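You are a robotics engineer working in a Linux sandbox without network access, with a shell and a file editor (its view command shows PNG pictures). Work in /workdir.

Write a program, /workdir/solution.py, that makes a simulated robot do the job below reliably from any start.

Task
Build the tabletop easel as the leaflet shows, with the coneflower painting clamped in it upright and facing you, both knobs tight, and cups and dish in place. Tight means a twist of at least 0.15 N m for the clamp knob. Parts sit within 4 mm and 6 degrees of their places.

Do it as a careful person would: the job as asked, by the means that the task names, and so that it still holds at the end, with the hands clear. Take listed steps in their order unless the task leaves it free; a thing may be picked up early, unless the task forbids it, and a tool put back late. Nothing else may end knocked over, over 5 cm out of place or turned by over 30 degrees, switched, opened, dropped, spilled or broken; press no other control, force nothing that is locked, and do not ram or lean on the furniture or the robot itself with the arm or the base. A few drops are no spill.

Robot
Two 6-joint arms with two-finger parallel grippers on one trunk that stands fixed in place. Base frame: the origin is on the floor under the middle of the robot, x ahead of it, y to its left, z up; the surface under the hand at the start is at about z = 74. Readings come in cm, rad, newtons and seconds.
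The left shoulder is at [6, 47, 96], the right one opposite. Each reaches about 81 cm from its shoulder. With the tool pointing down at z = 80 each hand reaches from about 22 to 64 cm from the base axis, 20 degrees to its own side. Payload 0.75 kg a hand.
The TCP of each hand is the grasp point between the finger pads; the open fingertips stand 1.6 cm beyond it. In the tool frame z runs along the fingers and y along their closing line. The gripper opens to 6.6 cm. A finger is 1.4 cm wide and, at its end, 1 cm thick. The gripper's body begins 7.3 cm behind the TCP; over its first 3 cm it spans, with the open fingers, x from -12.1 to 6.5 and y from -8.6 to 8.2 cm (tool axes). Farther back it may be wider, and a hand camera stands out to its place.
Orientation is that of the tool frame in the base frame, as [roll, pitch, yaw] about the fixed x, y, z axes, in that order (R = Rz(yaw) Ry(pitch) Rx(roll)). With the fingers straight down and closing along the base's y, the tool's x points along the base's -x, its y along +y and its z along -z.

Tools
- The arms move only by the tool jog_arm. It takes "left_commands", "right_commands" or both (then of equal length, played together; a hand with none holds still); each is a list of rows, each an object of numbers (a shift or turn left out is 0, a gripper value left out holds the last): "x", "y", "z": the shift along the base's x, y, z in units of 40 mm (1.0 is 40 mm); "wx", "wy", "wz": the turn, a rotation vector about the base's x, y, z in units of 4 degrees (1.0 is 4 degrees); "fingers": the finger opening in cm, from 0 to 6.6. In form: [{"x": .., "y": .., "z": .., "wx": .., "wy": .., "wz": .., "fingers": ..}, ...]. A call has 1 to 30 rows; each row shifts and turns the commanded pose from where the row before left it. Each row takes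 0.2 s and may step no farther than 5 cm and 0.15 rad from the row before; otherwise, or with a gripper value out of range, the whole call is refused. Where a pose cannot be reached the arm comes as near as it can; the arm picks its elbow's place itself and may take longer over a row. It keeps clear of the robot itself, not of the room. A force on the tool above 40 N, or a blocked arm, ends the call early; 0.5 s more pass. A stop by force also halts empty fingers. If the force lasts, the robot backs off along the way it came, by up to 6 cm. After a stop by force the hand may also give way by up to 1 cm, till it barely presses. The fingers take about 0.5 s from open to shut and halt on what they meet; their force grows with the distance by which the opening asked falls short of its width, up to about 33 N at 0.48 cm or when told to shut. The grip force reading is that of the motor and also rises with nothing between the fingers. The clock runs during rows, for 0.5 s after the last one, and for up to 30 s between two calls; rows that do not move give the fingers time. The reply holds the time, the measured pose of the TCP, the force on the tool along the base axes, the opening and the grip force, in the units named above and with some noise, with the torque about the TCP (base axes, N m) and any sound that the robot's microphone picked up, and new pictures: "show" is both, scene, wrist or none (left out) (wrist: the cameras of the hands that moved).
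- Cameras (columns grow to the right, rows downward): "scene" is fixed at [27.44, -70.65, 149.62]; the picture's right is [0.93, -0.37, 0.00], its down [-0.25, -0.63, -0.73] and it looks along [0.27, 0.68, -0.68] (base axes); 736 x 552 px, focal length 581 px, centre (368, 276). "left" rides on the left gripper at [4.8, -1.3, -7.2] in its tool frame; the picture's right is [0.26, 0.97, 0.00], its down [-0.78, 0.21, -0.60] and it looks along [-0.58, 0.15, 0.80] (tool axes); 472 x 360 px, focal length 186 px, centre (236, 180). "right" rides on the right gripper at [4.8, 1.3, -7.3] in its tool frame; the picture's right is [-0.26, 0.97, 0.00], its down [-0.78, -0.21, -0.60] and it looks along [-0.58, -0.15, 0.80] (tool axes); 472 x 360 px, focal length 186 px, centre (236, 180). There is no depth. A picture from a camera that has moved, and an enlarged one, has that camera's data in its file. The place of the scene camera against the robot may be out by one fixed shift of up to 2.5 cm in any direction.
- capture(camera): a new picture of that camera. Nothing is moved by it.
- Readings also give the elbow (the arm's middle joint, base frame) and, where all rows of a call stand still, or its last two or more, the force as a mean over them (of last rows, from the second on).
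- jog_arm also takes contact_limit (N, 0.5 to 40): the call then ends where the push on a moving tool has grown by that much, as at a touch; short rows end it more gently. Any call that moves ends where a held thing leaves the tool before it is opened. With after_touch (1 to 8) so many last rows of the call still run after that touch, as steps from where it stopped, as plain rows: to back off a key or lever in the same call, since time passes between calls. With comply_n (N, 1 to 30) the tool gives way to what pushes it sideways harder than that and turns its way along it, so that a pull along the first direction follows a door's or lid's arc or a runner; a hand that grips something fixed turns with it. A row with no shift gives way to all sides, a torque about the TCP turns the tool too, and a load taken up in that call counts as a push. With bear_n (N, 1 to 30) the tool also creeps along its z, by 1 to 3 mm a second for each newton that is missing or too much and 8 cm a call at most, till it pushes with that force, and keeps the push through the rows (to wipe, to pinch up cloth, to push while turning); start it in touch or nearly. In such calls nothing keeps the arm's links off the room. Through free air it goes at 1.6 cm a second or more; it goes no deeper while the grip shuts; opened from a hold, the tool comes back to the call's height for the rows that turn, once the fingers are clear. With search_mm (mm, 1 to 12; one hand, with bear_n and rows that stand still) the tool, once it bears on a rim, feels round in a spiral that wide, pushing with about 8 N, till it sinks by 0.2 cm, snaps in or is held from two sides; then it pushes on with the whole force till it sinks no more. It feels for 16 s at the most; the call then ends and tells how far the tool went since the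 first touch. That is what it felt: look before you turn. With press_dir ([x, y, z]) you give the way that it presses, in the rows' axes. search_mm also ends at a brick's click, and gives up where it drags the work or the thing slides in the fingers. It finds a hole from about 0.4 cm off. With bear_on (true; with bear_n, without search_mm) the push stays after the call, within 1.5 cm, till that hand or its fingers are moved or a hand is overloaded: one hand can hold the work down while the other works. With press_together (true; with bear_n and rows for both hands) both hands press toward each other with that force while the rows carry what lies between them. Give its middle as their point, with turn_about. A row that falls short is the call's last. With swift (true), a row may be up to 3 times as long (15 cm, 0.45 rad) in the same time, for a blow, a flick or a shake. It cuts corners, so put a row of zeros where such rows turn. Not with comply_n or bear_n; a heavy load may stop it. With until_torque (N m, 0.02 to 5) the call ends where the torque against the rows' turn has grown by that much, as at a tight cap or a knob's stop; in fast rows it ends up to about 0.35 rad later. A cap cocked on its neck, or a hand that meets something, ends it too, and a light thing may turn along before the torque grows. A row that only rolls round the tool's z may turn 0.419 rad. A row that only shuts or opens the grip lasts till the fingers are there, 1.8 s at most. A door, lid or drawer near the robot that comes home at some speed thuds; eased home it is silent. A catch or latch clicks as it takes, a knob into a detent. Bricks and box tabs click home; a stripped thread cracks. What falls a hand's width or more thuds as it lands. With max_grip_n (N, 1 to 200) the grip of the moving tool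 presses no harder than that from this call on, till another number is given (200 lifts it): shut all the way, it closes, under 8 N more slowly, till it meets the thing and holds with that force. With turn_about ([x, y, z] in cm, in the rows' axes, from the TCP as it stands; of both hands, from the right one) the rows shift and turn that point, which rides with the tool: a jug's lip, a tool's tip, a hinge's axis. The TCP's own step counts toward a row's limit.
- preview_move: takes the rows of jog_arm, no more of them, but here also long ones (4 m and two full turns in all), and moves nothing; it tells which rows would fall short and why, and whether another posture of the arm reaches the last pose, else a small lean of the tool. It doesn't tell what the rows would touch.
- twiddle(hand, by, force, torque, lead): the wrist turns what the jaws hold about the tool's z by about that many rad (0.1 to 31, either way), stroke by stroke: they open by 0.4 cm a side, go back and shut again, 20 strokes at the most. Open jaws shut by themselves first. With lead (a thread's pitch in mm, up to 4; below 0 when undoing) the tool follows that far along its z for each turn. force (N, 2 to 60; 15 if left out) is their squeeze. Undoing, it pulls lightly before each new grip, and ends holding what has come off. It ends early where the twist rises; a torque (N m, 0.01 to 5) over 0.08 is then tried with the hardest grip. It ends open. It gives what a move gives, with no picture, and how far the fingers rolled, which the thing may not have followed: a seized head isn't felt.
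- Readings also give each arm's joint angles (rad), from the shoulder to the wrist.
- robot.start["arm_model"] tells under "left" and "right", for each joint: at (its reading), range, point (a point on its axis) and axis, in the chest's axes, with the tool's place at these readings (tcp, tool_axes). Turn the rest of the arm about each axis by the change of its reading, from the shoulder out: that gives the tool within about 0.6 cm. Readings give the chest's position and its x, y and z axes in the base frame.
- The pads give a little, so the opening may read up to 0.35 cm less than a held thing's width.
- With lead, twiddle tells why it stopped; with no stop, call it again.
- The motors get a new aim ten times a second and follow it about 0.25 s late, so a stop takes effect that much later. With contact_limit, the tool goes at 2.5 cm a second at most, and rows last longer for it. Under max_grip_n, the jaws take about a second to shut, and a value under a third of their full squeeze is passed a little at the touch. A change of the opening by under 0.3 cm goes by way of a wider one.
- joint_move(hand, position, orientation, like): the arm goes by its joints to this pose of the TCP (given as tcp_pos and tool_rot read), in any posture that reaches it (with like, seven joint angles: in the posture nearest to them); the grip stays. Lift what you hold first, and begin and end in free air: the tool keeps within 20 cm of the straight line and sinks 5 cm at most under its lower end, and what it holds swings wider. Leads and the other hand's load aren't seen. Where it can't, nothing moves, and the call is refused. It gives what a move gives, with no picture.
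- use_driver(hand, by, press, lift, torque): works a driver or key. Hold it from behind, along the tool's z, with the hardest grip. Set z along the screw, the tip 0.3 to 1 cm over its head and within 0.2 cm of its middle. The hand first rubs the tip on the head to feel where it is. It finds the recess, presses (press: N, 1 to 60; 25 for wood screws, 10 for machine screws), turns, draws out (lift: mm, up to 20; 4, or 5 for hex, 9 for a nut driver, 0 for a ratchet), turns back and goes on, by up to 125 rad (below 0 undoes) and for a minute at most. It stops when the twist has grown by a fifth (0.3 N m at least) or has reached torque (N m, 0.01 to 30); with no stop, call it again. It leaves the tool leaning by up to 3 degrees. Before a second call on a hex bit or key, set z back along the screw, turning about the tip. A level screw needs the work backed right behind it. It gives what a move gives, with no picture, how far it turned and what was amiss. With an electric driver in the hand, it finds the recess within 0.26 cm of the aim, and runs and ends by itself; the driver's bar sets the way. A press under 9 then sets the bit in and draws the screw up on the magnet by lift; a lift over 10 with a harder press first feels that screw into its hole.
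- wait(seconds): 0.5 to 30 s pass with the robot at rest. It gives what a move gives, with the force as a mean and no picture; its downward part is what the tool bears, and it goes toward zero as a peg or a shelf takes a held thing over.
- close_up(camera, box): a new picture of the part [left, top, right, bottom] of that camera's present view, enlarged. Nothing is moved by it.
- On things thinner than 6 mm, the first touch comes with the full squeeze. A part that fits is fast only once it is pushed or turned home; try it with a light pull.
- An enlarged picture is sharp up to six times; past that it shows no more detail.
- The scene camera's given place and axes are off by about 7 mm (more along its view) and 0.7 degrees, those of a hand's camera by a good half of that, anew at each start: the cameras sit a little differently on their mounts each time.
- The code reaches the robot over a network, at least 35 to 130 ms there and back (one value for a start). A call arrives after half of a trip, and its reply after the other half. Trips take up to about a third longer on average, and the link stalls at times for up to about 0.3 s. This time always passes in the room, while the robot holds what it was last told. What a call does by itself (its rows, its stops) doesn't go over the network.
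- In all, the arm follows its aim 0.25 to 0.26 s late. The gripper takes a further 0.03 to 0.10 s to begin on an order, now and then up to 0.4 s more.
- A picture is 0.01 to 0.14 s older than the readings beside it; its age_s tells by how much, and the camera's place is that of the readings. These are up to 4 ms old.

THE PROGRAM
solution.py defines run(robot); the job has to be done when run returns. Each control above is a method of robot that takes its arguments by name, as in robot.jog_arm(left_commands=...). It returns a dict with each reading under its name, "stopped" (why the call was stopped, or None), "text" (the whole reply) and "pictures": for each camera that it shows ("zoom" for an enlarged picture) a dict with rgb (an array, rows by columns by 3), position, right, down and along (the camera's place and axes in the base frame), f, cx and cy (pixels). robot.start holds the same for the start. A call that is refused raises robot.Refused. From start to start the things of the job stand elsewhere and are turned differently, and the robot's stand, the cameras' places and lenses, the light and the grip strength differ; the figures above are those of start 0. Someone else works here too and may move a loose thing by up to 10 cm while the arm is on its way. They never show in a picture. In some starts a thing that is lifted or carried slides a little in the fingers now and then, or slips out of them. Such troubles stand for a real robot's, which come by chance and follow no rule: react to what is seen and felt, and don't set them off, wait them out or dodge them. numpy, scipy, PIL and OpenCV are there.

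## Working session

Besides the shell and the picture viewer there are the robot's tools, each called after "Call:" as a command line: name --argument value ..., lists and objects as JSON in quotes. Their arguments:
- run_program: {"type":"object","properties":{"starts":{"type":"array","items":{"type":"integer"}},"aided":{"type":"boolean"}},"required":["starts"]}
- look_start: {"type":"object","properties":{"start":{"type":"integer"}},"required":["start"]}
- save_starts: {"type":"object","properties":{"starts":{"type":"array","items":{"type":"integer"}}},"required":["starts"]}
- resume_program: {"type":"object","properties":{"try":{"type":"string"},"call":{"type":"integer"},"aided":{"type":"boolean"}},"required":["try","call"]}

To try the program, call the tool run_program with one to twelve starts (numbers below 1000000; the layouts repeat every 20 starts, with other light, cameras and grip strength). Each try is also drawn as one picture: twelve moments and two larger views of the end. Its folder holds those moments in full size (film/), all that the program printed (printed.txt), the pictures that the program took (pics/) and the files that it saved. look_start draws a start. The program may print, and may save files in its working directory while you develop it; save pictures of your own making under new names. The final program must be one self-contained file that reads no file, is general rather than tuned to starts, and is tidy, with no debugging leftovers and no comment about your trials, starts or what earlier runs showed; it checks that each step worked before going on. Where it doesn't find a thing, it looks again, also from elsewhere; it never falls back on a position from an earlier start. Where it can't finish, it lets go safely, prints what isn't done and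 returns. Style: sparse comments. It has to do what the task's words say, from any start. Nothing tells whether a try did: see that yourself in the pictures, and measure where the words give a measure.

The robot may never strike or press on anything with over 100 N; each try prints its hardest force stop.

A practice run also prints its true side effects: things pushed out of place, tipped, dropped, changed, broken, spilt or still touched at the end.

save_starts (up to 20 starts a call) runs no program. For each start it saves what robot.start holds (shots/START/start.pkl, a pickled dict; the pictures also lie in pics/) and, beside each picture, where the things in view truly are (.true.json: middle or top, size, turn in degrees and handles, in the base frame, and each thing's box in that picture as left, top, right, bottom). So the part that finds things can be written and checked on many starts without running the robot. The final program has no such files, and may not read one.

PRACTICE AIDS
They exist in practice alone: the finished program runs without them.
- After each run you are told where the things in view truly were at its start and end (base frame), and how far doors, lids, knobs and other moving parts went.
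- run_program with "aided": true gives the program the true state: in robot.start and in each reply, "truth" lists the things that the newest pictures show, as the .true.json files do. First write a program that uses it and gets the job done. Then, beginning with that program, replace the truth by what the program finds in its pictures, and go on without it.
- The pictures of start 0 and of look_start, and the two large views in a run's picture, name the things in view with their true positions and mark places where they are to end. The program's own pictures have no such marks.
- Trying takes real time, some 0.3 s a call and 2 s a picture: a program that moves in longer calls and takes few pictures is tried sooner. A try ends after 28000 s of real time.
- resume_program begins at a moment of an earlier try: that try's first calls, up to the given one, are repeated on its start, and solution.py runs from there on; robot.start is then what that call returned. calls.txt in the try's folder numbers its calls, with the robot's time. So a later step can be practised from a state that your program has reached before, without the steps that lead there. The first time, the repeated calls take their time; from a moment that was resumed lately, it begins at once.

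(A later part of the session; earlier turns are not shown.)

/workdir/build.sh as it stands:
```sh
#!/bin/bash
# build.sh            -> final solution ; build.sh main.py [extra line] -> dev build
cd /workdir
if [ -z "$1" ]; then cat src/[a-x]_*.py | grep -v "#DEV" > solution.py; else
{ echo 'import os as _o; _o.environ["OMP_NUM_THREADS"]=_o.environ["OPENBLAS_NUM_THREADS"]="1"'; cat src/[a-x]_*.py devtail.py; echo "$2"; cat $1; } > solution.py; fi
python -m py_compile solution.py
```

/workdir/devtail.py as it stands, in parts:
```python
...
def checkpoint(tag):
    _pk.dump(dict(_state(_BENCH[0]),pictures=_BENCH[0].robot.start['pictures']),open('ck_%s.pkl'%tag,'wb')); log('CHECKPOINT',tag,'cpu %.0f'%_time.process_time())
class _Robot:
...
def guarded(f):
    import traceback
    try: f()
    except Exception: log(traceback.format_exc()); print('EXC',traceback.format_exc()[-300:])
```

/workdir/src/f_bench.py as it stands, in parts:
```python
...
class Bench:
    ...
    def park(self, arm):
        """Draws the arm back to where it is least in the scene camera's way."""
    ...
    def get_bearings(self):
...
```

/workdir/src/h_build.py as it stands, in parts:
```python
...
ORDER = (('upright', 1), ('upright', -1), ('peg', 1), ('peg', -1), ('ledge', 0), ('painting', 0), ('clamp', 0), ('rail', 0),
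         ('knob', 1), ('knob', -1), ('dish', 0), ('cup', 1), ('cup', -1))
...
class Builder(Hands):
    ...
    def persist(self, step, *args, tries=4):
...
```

```bash
cd /workdir && grep -n -A1 "^def \|^class \|^    def " src/a_geom.py src/c_vision.py | grep -v "^--" | grep "def \|class \|\"\"\"" | cut -d: -f3- | cut -c1-170; cat src/d_find.py | sed -n 1,75p; cat t20.py; cat ed.py; cat lg.sh
```

```text
class Mishap(Exception):
src/a_geom.py-20-    """A step did not work out and has to be tried again."""
def first(row):
def unit(v):
def skew(v):
def rot(vec):
def rotvec(R):
def pose(p=(0, 0, 0), R=np.eye(3)):
def shift(x=0.0, y=0.0, z=0.0):
def turn(axis, degrees, about=np.zeros(3)):
def facing(z, y):
src/a_geom.py-63-    """The rotation with this z axis and its y axis as near as can be to y."""
def nudge(six):
def offset(T):
def apply(T, points):
def adjoint(T):
def apart(A, B):
src/a_geom.py-90-    """Distance and angle in degrees between two poses."""
def between(a, b):
def blend(A, B, t):
def swing(a, b):
src/a_geom.py-104-    """The smallest rotation that takes direction a to direction b."""
def heading(T):
def box(xs, ys, zs):
def prism(outline, zs):
def lathe(profile, x=0.0, y=0.0, sides=24):
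def octagon(hx, hy, cut):
class Convex:
    def __init__(self, corners):
    def depth(self, points):
src/a_geom.py-148-        """Negative inside; outside, no more than the true distance."""
    def distance(self, points):
src/a_geom.py-152-        """From the box or the cylinder that holds this solid."""
    def span(self, eye, rays):
src/a_geom.py-158-        """Where the rays eye + t * ray enter and leave."""
    def balls(self):
src/a_geom.py-164-        """Rows of centre and radius that fill the solid, and its corners."""
class Shape:
src/a_geom.py-172-    """Convex solids less convex holes, with points along the edges that a camera may see."""
    def __init__(self, solids, holes=(), step=0.15, blur=0.02, keep=None):
    def trace_edges(self, step, keep):
    def balls(self):
    def inside(self, points):
    def hides(self, eye, points):
src/a_geom.py-211-        """Which points lie behind this shape as seen from eye (all in the shape's frame)."""
class Body:
src/a_geom.py-232-    """A frame that may carry a shape and ride on a parent."""
    def __init__(self, name, shape=None, local=EYE, parent=None):
    def T(self):
    def centre(self):
    def chain(self):
    def basis(self):
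src/a_geom.py-249-        """The twists, in its own axes, of its uncertain coordinates."""
    def move(self, step):
def clearance(centres, radii, bodies, cap=3.0):
src/a_geom.py-257-    """For each set of balls, how near it comes to the bodies."""
def hidden(eye, points, bodies):
def spread(cm, degrees):
src/a_geom.py-290-    """A pose covariance from one or three figures each for shift and turn."""
class Belief:

    def __init__(self):
    def forget(self, body, cov, frame=None):
    def loosen(self, body, cov, frame=None):
src/a_geom.py-308-        """Adds cov, given in the body's own axes or in those of a frame."""
    def rates(self, body, other, frame):
src/a_geom.py-315-        """How the body moves against the other, as a twist in frame, with each coordinate."""
    def attach(self, body, parent):
src/a_geom.py-324-        """Lets the body ride on another parent from now on."""
    def doubt(self, body, other, frame):
    def move(self, step):
    def save(self):
    def restore(self, saved):
def stated_pose(picture):
class View:
src/c_vision.py-14-    """A picture, the body that its camera rides on and the bodies of the robot that may be in the way."""
    def __init__(self, picture, camera, screens=()):
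    def freeze(self):
src/c_vision.py-25-        """Keeps the picture usable after the arms have moved."""
    def pixels(self, local):
    def project(self, points):
    def within(self, uv, margin=2):
    def rays(self, uv):
    def on_level(self, uv, z):
    def sample(self, image, uv):
    def crossings(self, uv, normal, reach):
src/c_vision.py-54-        """Offsets and strengths of the picture's edges along each normal."""
    def edge_maps(self, level):
src/c_vision.py-70-        """For each of eight directions, the edges with that normal, in a picture shrunk 2 ** level times."""
    def edge_score(self, uv, normal, level):
class Outline:
src/c_vision.py-97-    """The edge points of a body that a view shows."""
    def __init__(self, view, body, blockers, gap=5, most=260):
    def update(self):
src/c_vision.py-117-        """Pixels, normals, and how the pixels move with a twist about the body's centre."""
    def links(self, belief):
def fit(belief, views, bodies, blockers, least=0.45):
src/c_vision.py-131-    """Moves all that is uncertain until the bodies' edges lie on those in the pictures, or else leaves it be.
    def outlines():
def fine_step(belief, sets, drift, reach):
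src/c_vision.py-160-    """The step that best lays the edge points on the edges within reach pixels; the share that match; the covariance."""
def matches(views, body, blockers):
src/c_vision.py-189-    """For each edge point of the body that the views show, how well the picture bears it out."""
def coarse_step(belief, sets):
src/c_vision.py-200-    """A random search for the likely step that best lays the edges on the pictures' own.


# ---------------------------------------------------------------- finding the parts

# Logarithms of red to green, blue to green and brightness against the board's, then their spreads.
OAK = (0.13, -0.16, -0.1), (0.05, 0.08, 0.4)
WHITE = (-0.06, 0.15, 0.15), (0.05, 0.07, 0.3)
TINTS = {'base': OAK, 'ledge': OAK, 'rail': OAK, 'dish': WHITE, 'painting': WHITE,
         'upright': ((0.21, -0.06, -0.7), (0.08, 0.1, 0.35)), 'clamp': ((0.62, 0.09, -0.35), (0.2, 0.15, 0.5)),
         'peg': ((0.17, -0.85, -0.3), (0.14, 0.35, 0.6)), 'cup': ((-0.06, 0.13, -0.55), (0.05, 0.1, 0.5)),
         'knob': ((-0.09, 0.18, -1.25), (0.08, 0.12, 0.4)), 'petal': ((0.06, -2.4, 0.1), (0.12, 1.0, 0.5)),
         'leaf': ((-0.7, -0.75, -0.65), (0.35, 0.5, 0.5))}
PICTURE = {'petal': box((-0.2,), (-1, 0.5, 2, 3.5), (5.5, 6.5)), 'leaf': box((-0.2,), (-3.4, -4.6), (2.9,)),
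           'painting': box((-0.2,), (-7, -4, 3, 7), (0.7,))}
UPS = {'base': [Z], 'upright': [-X, -X, Y], 'painting': [-X], 'ledge': [Z, Z, Z, -Z, X, -X],
       'clamp': [Z, Z, Z, -Z, X, -X], 'rail': [Z, Z, X], 'dish': [Z, Z, Z, -Z], 'cup': [Z, Z, Z, X, -Z],
       'knob': [Z, -Z, X], 'peg': [Z, Z, -Z, X, X]}
FLIPS = {name: [turn(axis, 180, SHAPES[name].centre) for axis in axes]
         for name, axes in (('clamp', (X, Y, Z)), ('ledge', (Z,)), ('knob', (X,)), ('cup', (X,)), ('dish', (X,)))}
FLIPS['upright'] = [turn(Y, 180, Z * SHAFT / 2) @ turn(Z, 180), turn(Z, 90)]
KIT = ['base', 'upright', 'upright', 'painting', 'clamp', 'ledge', 'rail', 'dish', 'cup', 'cup', 'knob', 'knob', 'peg', 'peg']
ROUND = ('cup', 'knob', 'peg')
AROUND = np.float32(turn(Z, np.arange(0, 360, 60))[:, :3, 0])
SIGHTS = unit(RANDOM.normal(size=(150, 3)))


def tints(view):
    r, g, b = np.log(cv2.GaussianBlur(view.rgb, (0, 0), 0.7) + 6).transpose(2, 0, 1)
    return np.dstack([r - g, b - g, (r + g) / 2])


def silhouette(view, bodies):
    mask = np.zeros(view.size[::-1], np.uint8)
    for body in bodies:
        for solid in body.shape.solids:
            local = apply(inv(view.camera.T) @ body.T, solid.corners)
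            if local[:, 2].max() > 1:
                uv = view.pixels(np.maximum(local, (-np.inf, -np.inf, 1))).round().astype(np.int32)
                cv2.fillConvexPoly(mask, cv2.convexHull(uv), 1)
    return mask


class Pattern:
    """A few of a shape's edge points with the directions from which each shows, and points of known colour."""

    def __init__(self, name):
        self.name, self.shape = name, SHAPES[name]
        shape = self.shape
        index = np.r_[RANDOM.permutation(np.flatnonzero(~shape.soft))[:110], RANDOM.permutation(np.flatnonzero(shape.soft))[:90]]
        self.P, self.along, self.n1, self.n2, self.soft = (a[index] for a in (shape.P, shape.along, shape.n1, shape.n2, shape.soft))
        self.shows = np.array([~shape.hides(shape.centre + 90 * way, self.P) for way in SIGHTS])
        inner = RANDOM.uniform(shape.corners.min(0), shape.corners.max(0), (900, 3))
        inner = inner[shape.inside(inner)]
        self.patches = PICTURE if name == 'painting' else {name: inner[:50]}
        self.weight = inner.mean(0) - shape.centre if name == 'peg' else np.zeros(3)
        feet = shape.P[~shape.soft]
        feet = feet[np.unique(feet // min(0.6, shape.radius / 4), axis=0, return_index=True)[1]]
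        extra = {'base': feet[:0], 'painting': box((-0.2, 0.2), np.arange(-8, 8, 0.9), np.arange(0, 11, 0.9))}.get(name, feet)
        self.feet = np.vstack([shape.corners, extra]).astype(np.float32)

    def visible(self, eyes):
        a, b = (np.sum(self.P * n, 1) - eyes @ n.T for n in (self.n1, self.n2))
        return np.where(self.soft, a * b < 0, self.shows[np.argmax((eyes - self.shape.centre) @ SIGHTS.T, 1)])


PATTERNS = {name: Pattern(name) for name in UPS}


class Ground:
    """The heights of what a part may lie on."""

    def __init__(self, bodies):
        self.middle, self.heights = bodies[0].T[:2, 3], np.full((600, 400), TABLE_Z - 9, np.float32)
        tops = [apply(body.T, solid.corners) for body in bodies for solid in body.shape.solids]
        for top in sorted(tops, key=lambda corners: corners[:, 2].max()):
exec(open("off.py").read())
def ck(run,tag='seen',cls=None):
    s=pickle.load(open(f'runs/{run}/ck_{tag}.pkl','rb')); b=(cls or Builder)(Fake(int(run.split('start')[1])%20)); _load(b,s); return b
_log=log
def log(*a): pass
def why(b,p,pl):
    h=all_holds(p.name)
    return ' '.join('%s pick %d goal %d'%(a.name,np.isfinite(b.approaches(a,p,h)[0].min(1)).sum(),np.isfinite(b.deliveries(a,p,h,pl)[0].min(1)).sum()) for a in b.arms)
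def virtual(b):
    def pick(arm,p,G,w,q): arm.held=p; arm.width=w; p.parent=arm.hand; p.local=inv(G); print(arm.name[0],end='')
    def down(arm,p,s): arm.held=None; p.parent=None; p.local=s.T; print('_'+p.name[:3],end=' ')
    def over(arm,p,G,w,*a): arm.held=None; print('>',end=''); pick(arm.other,p,G,w,0)
    def shove(p):
        o=min(b.pushes(p),key=first,default=[np.inf])
        if o[0]==np.inf: raise Mishap('no push for '+p.name)
        print('[push %s %.0f %s]'%(p.name,o[0],(o[-1]-p.T)[:2,3].round(0)),end=''); p.local=o[-1]
    b.pick,b.set_down,b.hand_over,b.shove,b.inspect=pick,down,over,shove,lambda p:0
def play(b):
    t=time.time(); virtual(b); b.base.local=b.board.T@shift(-5.65,0,0); b.base.placed=True
    try: b.make_room()
    except Mishap as e: print('\n  FAIL room',e)
    for name,side in ORDER:
        p=b.choose(name,side); pl=b.place(name,side); print(' ',name[:3],end=':')
        try: b.free(p); b.fetch(p,pl)
        except Mishap as e: print('\n  FAIL',name,side,p.centre.round(1),'up',p.T[2,:3].round(2),why(b,p,pl),e)
        p.parent=None; p.local=pl.pose(); p.placed=True; b.arms[0].held=b.arms[1].held=None
    print(' %.0fs'%(time.time()-t))
if __name__=='__main__':
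    for run in sys.argv[1:]:
        b=ck(run); print('==',run,b.board.T[:2,3],[p.name for p in b.kit if not p.found]); play(b)
def sub(f,a,b,n=1):
    f='/workdir/src/'+[x for x in __import__('os').listdir('/workdir/src') if x.startswith(f)][0]
    s=open(f).read(); assert s.count(a)>=1,(f,a); open(f,'w').write(s.replace(a,b) if n==0 else s.replace(a,b,n))
def cut(f,a,z,b):
    """replace from a up to (not incl.) z"""
    f='/workdir/src/'+[x for x in __import__('os').listdir('/workdir/src') if x.startswith(f)][0]
    s=open(f).read(); i=s.index(a); j=len(s) if z is None else s.index(z,i+1); open(f,'w').write(s[:i]+b+s[j:])
#!/bin/bash
# lg.sh RUNPREFIX [tail lines] [width]: short log
for f in /workdir/runs/$1*/log.txt; do echo "== $f"; grep -v "|   fit .*[0-9] *[0-9.]*s$\||     [a-z]* [0-9]\|CHECKPOINT\|^  \|^Trace\|^$\|^During" $f | sed 's/  */ /g' | cut -c1-${3:-150} | tail -${2:-25}; done
```

```bash
cd /workdir && cat > exp4.py <<'E'
def job(b):
    b.get_bearings(); checkpoint('seen')
    n=int(_os.getcwd().split('start')[-1])
    b.persist(b.site_base,tries=2)
    if n not in STEPS_: b.persist(b.make_room,tries=3)
    for a in STEPS_.get(n,ORDER): b.persist(b.fit_part,*a,tries=3)
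    for arm in b.arms: b.park(arm)
def run(robot):
    robot=_Robot(robot); b=Builder(robot); guarded(lambda:job(b))
E
./build.sh exp4.py "STEPS_={3:ORDER[:2]+ORDER[7:10],10:ORDER[:2],2:ORDER[:7],14:ORDER[:7]}"
```

```text
(no output)
```

Call:
run_program --starts '[3,2,10,14,16]'

```text
start 3: the program ran to its end; ended at 1376 s after 733 calls; force stops 0; side effects: none; picture: runs/022_start3/film.png
truly, at the start (base frame, cm): easel base middle [39.9, -1.0, 78.3], turned -90.0 degrees; easel upright middle [43.7, 18.9, 76.6], turned -90.0 degrees; stop peg middle [63.1, 4.6, 75.7], turned 98.0 degrees; water cup middle [63.0, 44.2, 75.8], turned 26.0 degrees; easel upright middle [43.7, 13.9, 76.6], turned -90.0 degrees; stop peg middle [40.7, 22.3, 76.8], turned -74.0 degrees; water cup middle [51.5, 28.6, 76.9], turned -64.0 degrees; easel ledge middle [31.8, -22.7, 76.2], turned 100.0 degrees; coneflower painting middle [39.5, 31.7, 76.7], turned -90.0 degrees; top clamp middle [51.2, -19.7, 75.9], turned -155.0 degrees; head rail middle [53.0, -33.6, 75.7], turned -174.0 degrees; porcelain dish middle [65.3, -4.9, 75.5], turned -45.0 degrees; clamp knob middle [54.5, -10.5, 75.9], turned -120.0 degrees; easel board middle [45.5, -1.0, 75.6], turned -90.0 degrees; tabletop easel leaflet middle [77.8, 31.4, 87.3], turned -88.0 degrees
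truly, at the end (base frame, cm): easel base middle [40.3, -1.4, 78.3], turned -91.0 degrees; easel upright middle [45.1, 4.1, 89.8], turned -91.0 degrees; stop peg middle [63.1, 4.6, 75.7], turned 98.0 degrees; water cup middle [63.0, 44.2, 75.8], turned 26.0 degrees; easel upright middle [45.0, -6.9, 89.8], turned -90.0 degrees; stop peg middle [40.7, 22.3, 76.8], turned -74.0 degrees; water cup middle [51.5, 28.6, 76.9], turned -64.0 degrees; easel ledge middle [31.8, -22.7, 76.2], turned 100.0 degrees; coneflower painting middle [39.5, 31.7, 76.7], turned -90.0 degrees; top clamp middle [51.2, -19.7, 75.9], turned -155.0 degrees; head rail middle [47.6, -1.4, 100.9], turned 89.0 degrees; porcelain dish middle [65.5, -4.9, 75.5], turned -46.0 degrees; clamp knob middle [47.9, 4.1, 102.4], turned -166.0 degrees; clamp knob middle [47.8, -6.8, 102.4], turned 160.0 degrees

start 2: the program ran to its end; ended at 759 s after 519 calls; force stops 0; side effects: none; picture: runs/022_start2/film.png
truly, at the start (base frame, cm): easel base middle [44.3, -6.0, 78.3], turned -90.0 degrees; easel upright middle [48.3, 13.9, 76.6], turned -90.0 degrees; stop peg middle [44.1, 17.4, 76.8], turned 106.0 degrees; water cup middle [65.3, 37.2, 76.5], turned 95.0 degrees; easel upright middle [48.3, 8.9, 76.6], turned -90.0 degrees; stop peg middle [56.4, 5.0, 76.8], turned 65.0 degrees; water cup middle [53.9, 25.3, 76.9], turned 175.0 degrees; easel ledge middle [36.8, -29.5, 76.2], turned -90.0 degrees; coneflower painting middle [44.2, 26.7, 76.7], turned -90.0 degrees; top clamp middle [46.9, -29.5, 76.7], turned -90.0 degrees; head rail middle [57.3, -22.6, 75.7], turned -26.0 degrees; porcelain dish middle [71.4, -27.2, 74.9], turned 150.0 degrees; clamp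 knob middle [69.5, -18.5, 74.8], turned -179.0 degrees; clamp knob middle [63.9, 5.3, 75.9], turned 13.0 degrees; easel board middle [50.0, -6.0, 75.6], turned -90.0 degrees
truly, at the end (base frame, cm): easel base middle [44.4, -6.0, 78.3], turned -90.0 degrees; easel upright middle [49.3, -0.6, 89.8], turned -90.0 degrees; stop peg middle [47.4, -0.6, 83.9], turned -92.0 degrees; water cup middle [65.3, 37.3, 76.5], turned 96.0 degrees; easel upright middle [49.2, -11.6, 89.8], turned -90.0 degrees; stop peg middle [47.3, -11.5, 83.9], turned -67.0 degrees; water cup middle [53.9, 25.3, 76.9], turned 175.0 degrees; easel ledge middle [47.3, -6.0, 85.8], turned -90.0 degrees; coneflower painting middle [48.6, -6.0, 91.6], turned -90.0 degrees; top clamp middle [50.6, -6.2, 97.2], turned -91.0 degrees; head rail middle [57.3, -22.6, 75.7], turned -26.0 degrees; porcelain dish middle [71.4, -27.2, 74.9], turned 150.0 degrees; clamp knob middle [69.5, -18.5, 74.8], turned -179.0 degrees; clamp knob middle [63.9, 5.3, 75.9], turned 13.0 degrees

start 10: the program ran to its end; ended at 339 s after 178 calls; force stops 0; side effects: none; picture: runs/022_start10/film.png
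truly, at the start (base frame, cm): easel base middle [41.2, -2.0, 78.3], turned 176.0 degrees; easel upright middle [43.7, 18.9, 76.6], turned -90.0 degrees; stop peg middle [28.2, 18.0, 75.7], turned 113.0 degrees; water cup middle [50.1, 30.6, 76.9], turned -45.0 degrees; easel upright middle [43.7, 13.9, 76.6], turned -90.0 degrees; stop peg middle [60.6, 14.6, 76.8], turned 72.0 degrees; water cup middle [63.2, 9.3, 76.5], turned 121.0 degrees; easel ledge middle [32.4, -24.5, 76.2], turned -90.0 degrees; coneflower painting middle [39.5, 31.7, 76.7], turned -90.0 degrees; top clamp middle [42.5, -24.5, 76.7], turned -90.0 degrees; head rail middle [54.9, -31.3, 75.7], turned -168.0 degrees; porcelain dish middle [66.8, -20.3, 74.9], turned 74.0 degrees; clamp knob middle [30.5, 23.1, 75.9], turned -169.0 degrees; clamp knob middle [47.7, -18.9, 75.9], turned -154.0 degrees; easel board middle [45.5, -1.0, 75.6], turned -90.0 degrees
truly, at the end (base frame, cm): easel base middle [40.4, -0.9, 78.3], turned -93.0 degrees; easel upright middle [45.6, 4.3, 89.8], turned -93.0 degrees; stop peg middle [28.2, 18.0, 75.7], turned 113.0 degrees; water cup middle [50.1, 30.6, 76.9], turned -45.0 degrees; easel upright middle [44.9, -6.8, 89.8], turned -93.0 degrees; stop peg middle [60.6, 14.6, 76.8], turned 72.0 degrees; water cup middle [63.2, 9.3, 76.5], turned 121.0 degrees; easel ledge middle [32.4, -24.5, 76.2], turned -90.0 degrees; coneflower painting middle [39.5, 31.7, 76.7], turned -90.0 degrees; top clamp middle [40.0, -24.6, 76.4], turned -112.0 degrees; head rail middle [54.9, -31.3, 75.7], turned -168.0 degrees; porcelain dish middle [66.8, -20.3, 74.9], turned 74.0 degrees; clamp knob middle [30.5, 23.1, 75.9], turned -169.0 degrees; clamp knob middle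 [47.7, -18.9, 75.9], turned -154.0 degrees

start 14: the program ran to its end; ended at 549 s after 310 calls; force stops 0; side effects: none; picture: runs/022_start14/film.png
truly, at the start (base frame, cm): easel base middle [39.9, -1.0, 78.3], turned -90.0 degrees; easel upright middle [43.7, 18.9, 76.6], turned -90.0 degrees; stop peg middle [65.2, 27.8, 75.7], turned -175.0 degrees; water cup middle [63.4, 17.4, 76.5], turned 77.0 degrees; easel upright middle [43.7, 13.9, 76.6], turned -90.0 degrees; stop peg middle [64.0, -16.0, 75.7], turned 70.0 degrees; water cup middle [50.7, 29.3, 76.9], turned 79.0 degrees; easel ledge middle [32.2, -30.3, 76.2], turned 65.0 degrees; coneflower painting middle [50.6, 42.1, 75.2], turned 95.0 degrees; top clamp middle [42.5, -24.5, 76.7], turned -90.0 degrees; head rail middle [65.8, -32.1, 74.6], turned 87.0 degrees; porcelain dish middle [67.4, -8.0, 74.9], turned 57.0 degrees; clamp knob middle [26.9, -0.1, 74.8], turned -157.0 degrees; clamp knob middle [64.2, 5.3, 75.2], turned -93.0 degrees; easel board middle [45.5, -1.0, 75.6], turned -90.0 degrees; tabletop easel leaflet middle [78.4, 36.2, 87.3], turned -90.0 degrees
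truly, at the end (base frame, cm): easel base middle [44.9, -1.2, 78.3], turned -73.0 degrees; easel upright middle [47.8, 5.5, 89.8], turned -73.0 degrees; stop peg middle [46.0, 4.9, 83.9], turned 80.0 degrees; water cup middle [63.4, 17.4, 76.4], turned 77.0 degrees; easel upright middle [51.1, -5.0, 89.8], turned -73.0 degrees; stop peg middle [45.5, -4.7, 78.8], turned 82.0 degrees; water cup middle [50.7, 29.3, 76.9], turned 79.0 degrees; easel ledge middle [32.2, -30.3, 76.2], turned 65.0 degrees; coneflower painting middle [50.6, 42.1, 75.2], turned 95.0 degrees; top clamp middle [42.5, -24.5, 76.7], turned -90.0 degrees; head rail middle [65.8, -32.1, 74.6], turned 87.0 degrees; porcelain dish middle [67.4, -8.0, 74.9], turned 57.0 degrees; clamp knob middle [26.9, -0.1, 74.8], turned -157.0 degrees; clamp knob middle [64.2, 5.3, 75.2], turned -93.0 degrees; easel board middle [45.5, -1.0, 75.6], turned -90.0 degrees
EXC     return step(*args)
  File "solution.py", line 2141, in fit_part
    self.release(arm, part, place)
    ~~~~~~~~~~~~^^^^^^^^^^^^^^^^^^
  File "solution.py", line 1970, in release
    raise Mishap('the %s did not stay in its place' % part.name)
<run_path>.Mishap: the peg did not stay in its place

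start 16: the program ran to its end; ended at 1045 s after 659 calls; force stops 0; side effects: none; picture: runs/022_start16/film.png
truly, at the start (base frame, cm): easel base middle [38.0, -2.9, 78.3], turned -91.0 degrees; easel upright middle [42.1, 17.0, 76.6], turned -91.0 degrees; stop peg middle [46.3, 27.2, 76.8], turned 65.0 degrees; water cup middle [60.6, 44.4, 75.8], turned 166.0 degrees; easel upright middle [42.0, 12.0, 76.6], turned -91.0 degrees; stop peg middle [59.6, 17.9, 76.8], turned 48.0 degrees; water cup middle [58.1, 25.4, 76.9], turned 82.0 degrees; easel ledge middle [31.6, -31.9, 76.2], turned 90.0 degrees; coneflower painting middle [38.0, 29.8, 76.7], turned -91.0 degrees; top clamp middle [40.3, -26.4, 76.7], turned -91.0 degrees; head rail middle [56.0, -17.4, 75.7], turned -173.0 degrees; porcelain dish middle [62.9, -29.7, 75.5], turned 171.0 degrees; clamp knob middle [58.4, 1.2, 75.9], turned 159.0 degrees; clamp knob middle [61.1, -6.0, 75.2], turned -69.0 degrees; easel board middle [43.6, -2.9, 75.6], turned -91.0 degrees
truly, at the end (base frame, cm): easel base middle [38.1, -2.9, 78.3], turned -91.0 degrees; easel upright middle [43.1, 2.4, 89.8], turned -92.0 degrees; stop peg middle [41.2, 2.4, 83.9], turned 81.0 degrees; water cup middle [60.6, 44.4, 75.8], turned 166.0 degrees; easel upright middle [42.8, -8.6, 89.8], turned -91.0 degrees; stop peg middle [40.9, -8.5, 83.9], turned -89.0 degrees; water cup middle [58.1, 25.4, 76.9], turned 82.0 degrees; easel ledge middle [41.0, -3.0, 85.8], turned -91.0 degrees; coneflower painting middle [42.3, -3.1, 91.6], turned -91.0 degrees; top clamp middle [44.3, -3.1, 97.2], turned -91.0 degrees; head rail middle [45.5, -3.1, 100.9], turned -91.0 degrees; porcelain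 dish middle [63.0, -29.6, 75.5], turned 171.0 degrees; clamp knob middle [45.9, 2.3, 102.9], turned -16.0 degrees; clamp knob middle [49.6, -27.2, 76.3], turned -1.0 degrees; easel board middle [43.6, -2.9, 75.6], turned -91.0 degrees
EXC rive
    self.send(list(part), **limits)
    ~~~~~~~~~^^^^^^^^^^^^^^^^^^^^^^
  File "solution.py", line 1113, in send
    raise Mishap(reply['stopped'])
<run_path>.Mishap: stopped in row 20 (left hand): the arm was blocked (upper arm on something outside); the commanded pose is now the measured one
```

```bash
cd /workdir && grep -A200 "STEP knob" runs/022_start3/log.txt | grep -v "|   fit \|CHECKPOINT\|     [a-z]* [0-9]" | sed 's/  */ /g' | cut -c1-170 | head -90
```

```text
276 422| STEP knob 1
276 422| PLAN knob [('3.4', 'l', 'NoneType'), ('inf', 'r', 'NoneType')]
276 422| hold left [0. 0. 1.05] z [-0.68 -0.18 -0.71] y [ 0.26 -0.97 -0. ] q [-0.65 0.65 1.66 1.14 0.64 -1.89]
289 449| closing, off by [0.03 0. 0.04] [-0.2 0.2 3.4]
290 450| gap 2.54 for 2.68
292 452| PLAN knob [('1.3', 'l', 'NoneType')]
292 452| hold left [0.07 0.03 0.92] z [-0.69 -0.19 -0.7 ] y [ 0.26 -0.97 -0. ] q [-0.57 0.79 1.48 1.08 0.61 -1.77]
300 467| sight 3 doubt 0.043 off [-0.21 0.09 2.52] [-0.33 0.04 0.12]
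305 471| sight 3 doubt 0.042 off [-0.05 -0.06 0.97] [-0.25 -0.38 -0.21]
313 478| sight 3 doubt 0.042 off [ 0.01 -0. 0.27] [ 0.08 0.24 -0.08]
314 481| on stud [ 0.02 0.12 0.53 -0.01 -0.01 0. ] [ 11.2 -14.2 3.8]
317 481| sight 3 doubt 0.042 off [ 0.02 0.04 -0.06] [-0.21 -0.24 0.08]
318 487| turned [-0.13 0.07 0.52 -0.01 -0. -1.04] [-10.7 6.7 -1.5]
321 487| sight 3 doubt 0.040 off [ 0.03 0.08 -0.09] [ -0.08 0.01 -59.09]
323 491| strokes left 120 [ 0.84 0.22 -0.5 ]
328 498| sight 3 doubt 0.050 off [ 0.07 0.04 -0.07] [ -1.03 1.34 -61.61]
335 516| STROKE from 0.58 [ 0.02 -0.18 -0. 0. 0. 0. ] [-16. 6.4 -0.5] [ 0.1 -0.23 0.27] gap 2.50
340 524| sight 3 doubt 0.054 off [ 0.08 0.06 -0.1 ] [ 0.78 0.2 -62. ]
346 541| STROKE from 0.55 [-0.16 -0.07 0.02 -0. -0. 0. ] [-15.3 5.7 -1.4] [ 0.05 -0.12 0.31] gap 2.49
351 548| sight 3 doubt 0.055 off [ 0.06 0.03 -0.13] [ 0.42 0.18 -62.32]
355 563| STROKE from 0.52 [-0.02 -0.2 0.2 -0.01 0. 0.01] [-14.1 6.8 -1.4] [-0.08 -0.07 0.31] gap 2.56
360 571| sight 3 doubt 0.056 off [ 0.06 0. -0.16] [ 1.26 -0.58 -62.76]
364 586| STROKE from 0.49 [-0.2 0.09 0.16 0. -0.01 -0. ] [-15.3 6.8 -1. ] [ 0.04 -0.01 0.29] gap 2.44
369 594| sight 3 doubt 0.059 off [ 0.04 0.04 -0.18] [ 1.83 -0.21 -61.71]
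376 613| STROKE from 0.47 [ 0.04 -0.15 0.13 -0. 0. 0.01] [-13.6 6.2 -3.4] [-0.07 -0.22 0.32] gap 2.54
381 621| sight 3 doubt 0.063 off [ 0.08 0.1 -0.23] [ 0.95 0.74 -60.6 ]
388 639| STROKE from 0.42 [ 0.25 -0.08 0.18 0. 0. 0.01] [-16.6 5.3 -3.9] [-0.04 -0.19 0.3 ] gap 2.56
393 646| sight 3 doubt 0.055 off [ 0.1 0.12 -0.25] [ 0.7 1.28 -60.92]
400 665| STROKE from 0.40 [-0.05 -0.09 0.13 -0. 0. -0.01] [-13.1 4.4 0. ] [ 0.09 -0.13 0.28] gap 2.42
405 673| sight 3 doubt 0.056 off [ 0.09 0.07 -0.29] [ 0.39 1.52 -62.37]
412 691| STROKE from 0.36 [-0.17 -0.11 0.04 0. -0. 0. ] [-16.5 5.4 -2.3] [-0.21 -0.08 0.35] gap 2.54
417 698| sight 3 doubt 0.060 off [ 0.11 0.06 -0.32] [ -0.12 1.29 -62.91]
423 716| STROKE from 0.33 [-0.19 -0.15 0.04 0. -0. -0.01] [-11.9 6. -2. ] [-0.08 -0.03 0.27] gap 2.56
428 724| sight 3 doubt 0.056 off [ 0.09 0.06 -0.37] [ -0.18 1.49 -63.89]
432 739| STROKE from 0.28 [ 0.04 -0.13 0.2 -0. -0. 0. ] [-16. 6. -2.] [-0.35 -0.04 0.39] gap 2.40
437 747| sight 3 doubt 0.055 off [ 0.06 0.04 -0.39] [ 1.35 0.15 -61.91]
444 766| STROKE from 0.26 [-0.09 -0.22 -0.02 -0. -0. 0.01] [-13.7 5.6 -1.9] [-0.03 -0.22 0.32] gap 2.56
449 774| sight 3 doubt 0.054 off [ 0.08 0.06 -0.44] [ 0.57 1.58 -62.8 ]
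456 793| STROKE from 0.21 [-0.11 -0.19 0.08 0. -0. 0. ] [-15.2 6.5 -2.5] [-0.12 -0.04 0.32] gap 2.54
461 801| sight 3 doubt 0.053 off [ 0.09 0.04 -0.47] [ 0.89 0.21 -62.79]
468 818| STROKE from 0.18 [-0.11 -0.12 0.07 0. 0. 0.01] [-15.7 6.5 -2.6] [-0.04 -0.13 0.27] gap 2.43
473 825| sight 3 doubt 0.055 off [ 0.09 0.02 -0.51] [ -0.42 0.95 -62.29]
477 837| STROKE from 0.14 [ 0.03 -0.16 0.1 0. 0. 0. ] [-15.9 6.8 -2.8] [ 0.05 -0.17 0.29] gap 2.57
482 844| sight 3 doubt 0.055 off [ 0.09 0.04 -0.54] [ 0.79 0.25 -61.8 ]
488 862| STROKE from 0.11 [ 0.02 -0.04 0.08 -0. -0.01 -0. ] [-15. 6.7 -1.3] [-0.03 0. 0.24] gap 2.52
493 870| sight 3 doubt 0.054 off [ 0.08 0.03 -0.56] [ 1.38 -0.25 -61.35]
497 887| STROKE from 0.09 [-0.03 -0.07 0.16 -0. -0. 0. ] [-13. 5.8 -0.3] [-0.12 -0.08 0.3 ] gap 2.47
500 896| STEP knob -1
500 896| PLAN knob [('3.8', 'r', 'NoneType'), ('inf', 'l', 'NoneType')]
500 896| hold right [0. 0. 1.05] z [-0.5 -0.5 -0.71] y [ 0.71 -0.71 -0. ] q [ 0.33 0.86 1.24 0.92 1.05 -1.78]
512 918| closing, off by [0.02 0.04 0.02] [ 6.3 3.5 -5.5]
513 919| gap 2.53 for 2.68
516 921| PLAN knob [('1.4', 'r', 'NoneType')]
516 921| hold right [ 0.02 -0.01 0.99] z [-0.51 -0.51 -0.69] y [ 0.71 -0.71 0. ] q [ 0.42 0.98 1.1 0.92 1.02 -1.7 ]
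521 931| sight 2 doubt 0.114 off [0.05 0.02 2.24] [ 0.17 -0.36 0.02]
527 938| sight 2 doubt 0.098 off [ 0.03 -0. 0.38] [-0.19 -0.17 0.93]
532 942| sight 2 doubt 0.100 off [-0.01 0.06 0.36] [0.29 0.16 0.16]
533 944| on stud [-0.22 -0.02 0.6 0.01 -0. -0. ] [14.6 7.9 4.6]
535 944| sight 2 doubt 0.104 off [-0.22 -0.01 -0.06] [ 0.67 -0.01 -0.22]
536 950| turned [-0.06 -0. 0.6 0. -0.01 -1.04] [ -8.7 -10.7 -2.6]
538 950| sight 2 doubt 0.212 off [-0.03 0.03 -0.08] [ 0.12 -0.07 -58.7 ]
540 954| strokes right 120 [-0.22 0.84 -0.5 ]
545 961| sight 3 doubt 0.088 off [-0.01 0.01 -0.08] [ -0.31 1.06 -62.11]
551 978| STOP stopped in row 12 (right hand): the torque grew by the amount asked; the commanded pose is now the measured one
551 978| STROKE from 0.57 [-0.28 -0.44 0.37 -0.33 0. -0.17] [5.9 7.9 4.6] [-0.16 0.35 -0.06] gap 2.41
557 987| sight 3 doubt 0.107 off [-0.01 -0. -0.1 ] [ -0.16 1.21 -62.15]
564 1002| STOP stopped in row 11 (right hand): the torque grew by the amount asked; the commanded pose is now the measured one
564 1002| STROKE from 0.55 [-0.35 -0.44 0.49 -0.38 0. -0.21] [5.7 9. 4.9] [-0.27 0.18 -0.1 ] gap 2.51
570 1011| sight 3 doubt 0.104 off [ 0.02 -0.01 -0.1 ] [ -0.88 1.06 -62.92]
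577 1026| STOP stopped in row 13 (right hand): the torque grew by the amount asked; the commanded pose is now the measured one
577 1026| STROKE from 0.55 [-0.14 -0.52 0.65 -0.28 0. -0.15] [ 7.1 11.3 2.7] [-0.16 0.07 -0.09] gap 2.59
583 1035| sight 3 doubt 0.168 off [-0.17 0.04 -0.18] [ -1.33 6.27 -59.48]
590 1054| STOP stopped in row 12 (right hand): the torque grew by the amount asked; the commanded pose is now the measured one
590 1054| STROKE from 0.47 [-0. -0.23 0.38 -0.23 0. -0.12] [ 5.8 10. 5. ] [-0.13 0.29 -0.13] gap 2.57
596 1062| sight 3 doubt 0.145 off [-0.06 0.01 -0.13] [ 0.84 0.95 -60.15]
603 1079| STOP stopped in row 13 (right hand): the torque grew by the amount asked; the commanded pose is now the measured one
603 1079| STROKE from 0.52 [-0.04 -0.24 0.38 -0.2 -0. -0.1 ] [ 6.3 11.5 5.6] [-0.14 0.41 -0.09] gap 2.42
609 1088| sight 3 doubt 0.138 off [-0.04 -0.02 -0.19] [ 0.59 0.44 -61.38]
616 1105| STOP stopped in row 15 (right hand): the torque grew by the amount asked; the commanded pose is now the measured one
616 1105| STROKE from 0.46 [-0.29 -0.22 0.28 -0.11 0. -0.05] [ 6.3 10.9 5.3] [ 0.02 0.12 -0.07] gap 2.58
621 1113| sight 3 doubt 0.130 off [-0. -0.02 -0.22] [ -0.3 -0.43 -62.55]
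628 1131| STOP stopped in row 14 (right hand): the torque grew by the amount asked; the commanded pose is now the measured one
628 1131| STROKE from 0.43 [-0.14 -0.1 0.25 -0.1 -0. -0.05] [ 6.5 11.9 5. ] [-0.2 0.23 -0.15] gap 2.45
633 1139| sight 3 doubt 0.126 off [-0.02 -0.03 -0.24] [ 0.08 -1. -63.17]
640 1158| STOP stopped in row 15 (right hand): the torque grew by the amount asked; the commanded pose is now the measured one
640 1158| STROKE from 0.41 [ 0.13 -0.06 0.2 -0.05 0.01 -0.01] [ 9.2 14.7 6.3] [-0.01 0.35 -0.22] gap 2.57
645 1166| sight 3 doubt 0.127 off [-0.01 -0. -0.28] [ -0.06 -1.3 -62.79]
652 1184| STOP stopped in row 15 (right hand): the torque grew by the amount asked; the commanded pose is now the measured one
652 1184| STROKE from 0.37 [ 0.08 -0.04 0.03 -0.02 0. 0.01] [5.5 9.3 3.3] [-0.13 0.03 -0.16] gap 2.41
657 1192| sight 3 doubt 0.124 off [ 0.01 0. -0.31] [ -0.1 -1.15 -63.3 ]
```

```bash
cd /workdir; F='|   fit .*[0-9] *[0-9.]*s$\|CHECKPOINT\||     [a-z]* [0-9]\|^  \|^Trace\|^$\|^During'; grep -A400 "STEP painting" runs/022_start16/log.txt | grep -v "$F" | sed 's/  */ /g' | cut -c1-150 | head -120
```

```text
429 726| STEP painting 0
429 726| PLAN painting [('5.4', 'l', 'NoneType'), ('inf', 'r', 'NoneType')]
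429 726| hold left [0. 7.5 5.5] z [ 0. -1. 0.] y [1. 0. 0.] q [ 0.46 0.58 2.04 -0.98 1.38 1.09]
439 748| closing, off by [ 0. 0.21 -0.18] [ 6.2 4. -7.2]
440 749| gap 0.49 for 0.40
443 752| PLAN painting [('0.9', 'l', 'NoneType')]
443 752| hold left [0. 7.76 5.48] z [ 0. -1. -0.01] y [ 1. 0. -0.] q [ 0.23 0.4 2.19 -1.16 1.28 1. ]
443 752| MISHAP no clear way for the left arm
452 763| STEP painting 0
452 763| PLAN painting [('0.9', 'l', 'NoneType')]
452 763| hold left [0. 7.76 5.48] z [ 0. -1. -0.01] y [ 1. 0. -0.] q [ 0. -1.02 2.16 -0. 1.31 0.01]
463 782| sight 6 doubt 0.025 off [-0.23 0.44 1.2 ] [-0.19 0.47 0.37] [4.32 0.57 0.22]
471 787| sight 6 doubt 0.025 off [-0.03 -0.14 0.73] [-0.02 -0.14 0.77] [-0.2 -0.12 0.07]
483 798| sight 6 doubt 0.024 off [ 0.07 -0. 0.28] [ 0.12 -0. 0.27] [ 0.04 -0.43 0.26]
484 801| entered to 0.62 [ 0.05 -0.13] [-6.2 4.6 4.5]
485 803| push to -0.50: 0.11 [ 0.08 -0.19] [-6.5 4.2 7.4]
491 808| REST painting [ 0.1 -0.1 0.06 -0.09 4.87 0.71]
491 808| STEP clamp 0
491 808| PLAN clamp [('1.9', 'r', 'NoneType'), ('inf', 'l', 'NoneType')]
491 808| hold right [-0.2 0. 0.85] z [ 0. 0.71 -0.71] y [-1. -0. -0.] q [ 0.03 0.41 2.13 1.06 0.96 -2.37]
500 825| closing, off by [ 0.08 -0.05 -0.05] [-6.2 -2.4 4.9]
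501 827| gap 3.32 for 3.40
504 829| PLAN clamp [('0.8', 'r', 'NoneType')]
504 829| hold right [-0.21 -0.1 0.73] z [-0. 0.71 -0.71] y [-1. -0. 0.] q [ 0.17 0.46 2.11 1.16 0.86 -2.35]
514 840| sight 6 doubt 0.074 off [0.02 0.08 3.02] [0.04 0.08 3.04] [-0.13 -0.08 0.12]
521 844| sight 6 doubt 0.083 off [ 0.08 -0. 0.25] [ 0.03 -0. 0.31] [-0.33 0.35 -0.24]
533 855| sight 6 doubt 0.080 off [0.02 0.07 0.62] [-0.06 0.07 0.58] [ 0.18 0.38 -0.42]
534 858| entered to 0.78 [ 0.06 -0.08] [15.8 10.1 0.4]
535 860| push to 1.67: 1.57 [0.08 0.02] [14.3 9.8 -0.5]
536 862| push to -0.50: -0.01 [0.18 0.02] [8.2 4.3 7.1]
542 867| REST clamp [-0.01 -0.05 -0.03 -0.24 3.9 -0.14]
542 867| STEP rail 0
542 867| PLAN rail [('9.0', 'r', 'tuple'), ('inf', 'l', 'NoneType'), ('inf', 'r', 'NoneType')]
542 867| hold right [0. 0.08 1.01] z [-0. -0.26 -0.97] y [ 1. -0. -0.] q [ 0.59 0.71 1.26 -0.16 0.95 0.52]
552 890| closing, off by [ 0.01 -0.15 0.2 ] [10.4 6.4 -4.3]
553 891| gap 2.27 for 2.40
556 893| PLAN rail [('6.4', 'r', 'tuple'), ('inf', 'r', 'NoneType')]
556 893| hold right [0.01 0.05 0.82] z [-0. -0.25 -0.97] y [ 1. -0. 0.] q [ 0.58 0.84 1.17 -0.18 0.92 0.52]
556 893| to [-0. -4. 0.72] z [0. 1. 0.] y [-1. 0. 0.]
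567 914| closing, off by [0.06 0.08 0.05] [ 0.1 -0.5 5. ]
568 915| gap 2.32 for 2.40
575 930| PLAN rail [('0.8', 'l', 'NoneType')]
575 930| hold left [ 0. -3.96 0.63] z [-0. 1. -0.] y [-1. -0. 0.01] q [-1.07 0.45 1.33 -0.35 1.1 0.38]
585 947| sight 5 doubt 0.072 off [-0.16 0.12 1.03] [-0.24 0.12 0.94] [ 0.44 0.02 -0.41]
592 951| sight 5 doubt 0.072 off [-0.04 -0.07 0.54] [-0.06 -0.07 0.5 ] [ 0.19 0.21 -0.09]
600 957| sight 5 doubt 0.082 off [ 0.02 -0.01 0.37] [ 0.04 -0.01 0.38] [-0.06 -0.38 0.12]
601 960| entered to 0.71 [-0.03 0.09] [-1.5 0.4 2.8]
602 962| push to -0.16: 0.01 [-0.05 0.06] [ 1.3 -0.4 4.9]
608 967| REST rail [ 0.05 0.12 -0.04 0.04 -0.36 -0.05]
608 967| STEP knob 1
608 967| PLAN knob [('3.7', 'r', 'NoneType'), ('4.4', 'l', 'NoneType')]
608 967| hold right [0. 0. 1.05] z [-0.35 0.61 -0.71] y [-0.87 -0.5 0. ] q [ 0.31 0.49 2.01 0.94 1.05 -2.38]
620 990| closing, off by [-0.05 -0. 0.09] [3. 0.5 2.5]
621 991| gap 2.53 for 2.68
624 993| PLAN knob [('1.8', 'r', 'NoneType')]
624 993| hold right [-0.04 0.08 0.98] z [-0.36 0.61 -0.7 ] y [-0.86 -0.5 -0. ] q [ 0.46 0.52 2.01 1.02 0.94 -2.35]
630 1003| sight 3 doubt 0.053 off [ 0. -0.02 2.27] [ 0.37 -0.07 0.27]
635 1008| sight 3 doubt 0.048 off [-0.06 -0.1 0.49] [-0.12 0.29 -0.22]
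642 1014| sight 3 doubt 0.045 off [0.02 0.02 0.31] [ 0.22 -0.27 0.16]
643 1017| on stud [-0.02 0.06 0.53 0.01 0. -0.01] [ 2.3 2.4 -0.6]
646 1017| sight 3 doubt 0.045 off [-0. 0.05 -0.11] [ 0.72 0.12 -0.77]
647 1023| turned [ 0.1 -0.1 0.48 0.01 -0. -1.05] [ -9.4 -17.3 -5.6]
650 1023| sight 3 doubt 0.045 off [ 0.03 0. -0.12] [ 0.42 0.04 -59.91]
652 1028| strokes left 90 [ 0.71 -0. -0.71]
656 1038| MISHAP the left arm did not get to its place
659 1045| STOP stopped in row 20 (left hand): the arm was blocked (upper arm on something outside); the commanded pose is now the measured one
659 1045| Traceback (most recent call last):
<run_path>.Mishap: the left arm did not get to its place
<run_path>.Mishap: stopped in row 20 (left hand): the arm was blocked (upper arm on something outside); the commanded pose is now the measured one
```

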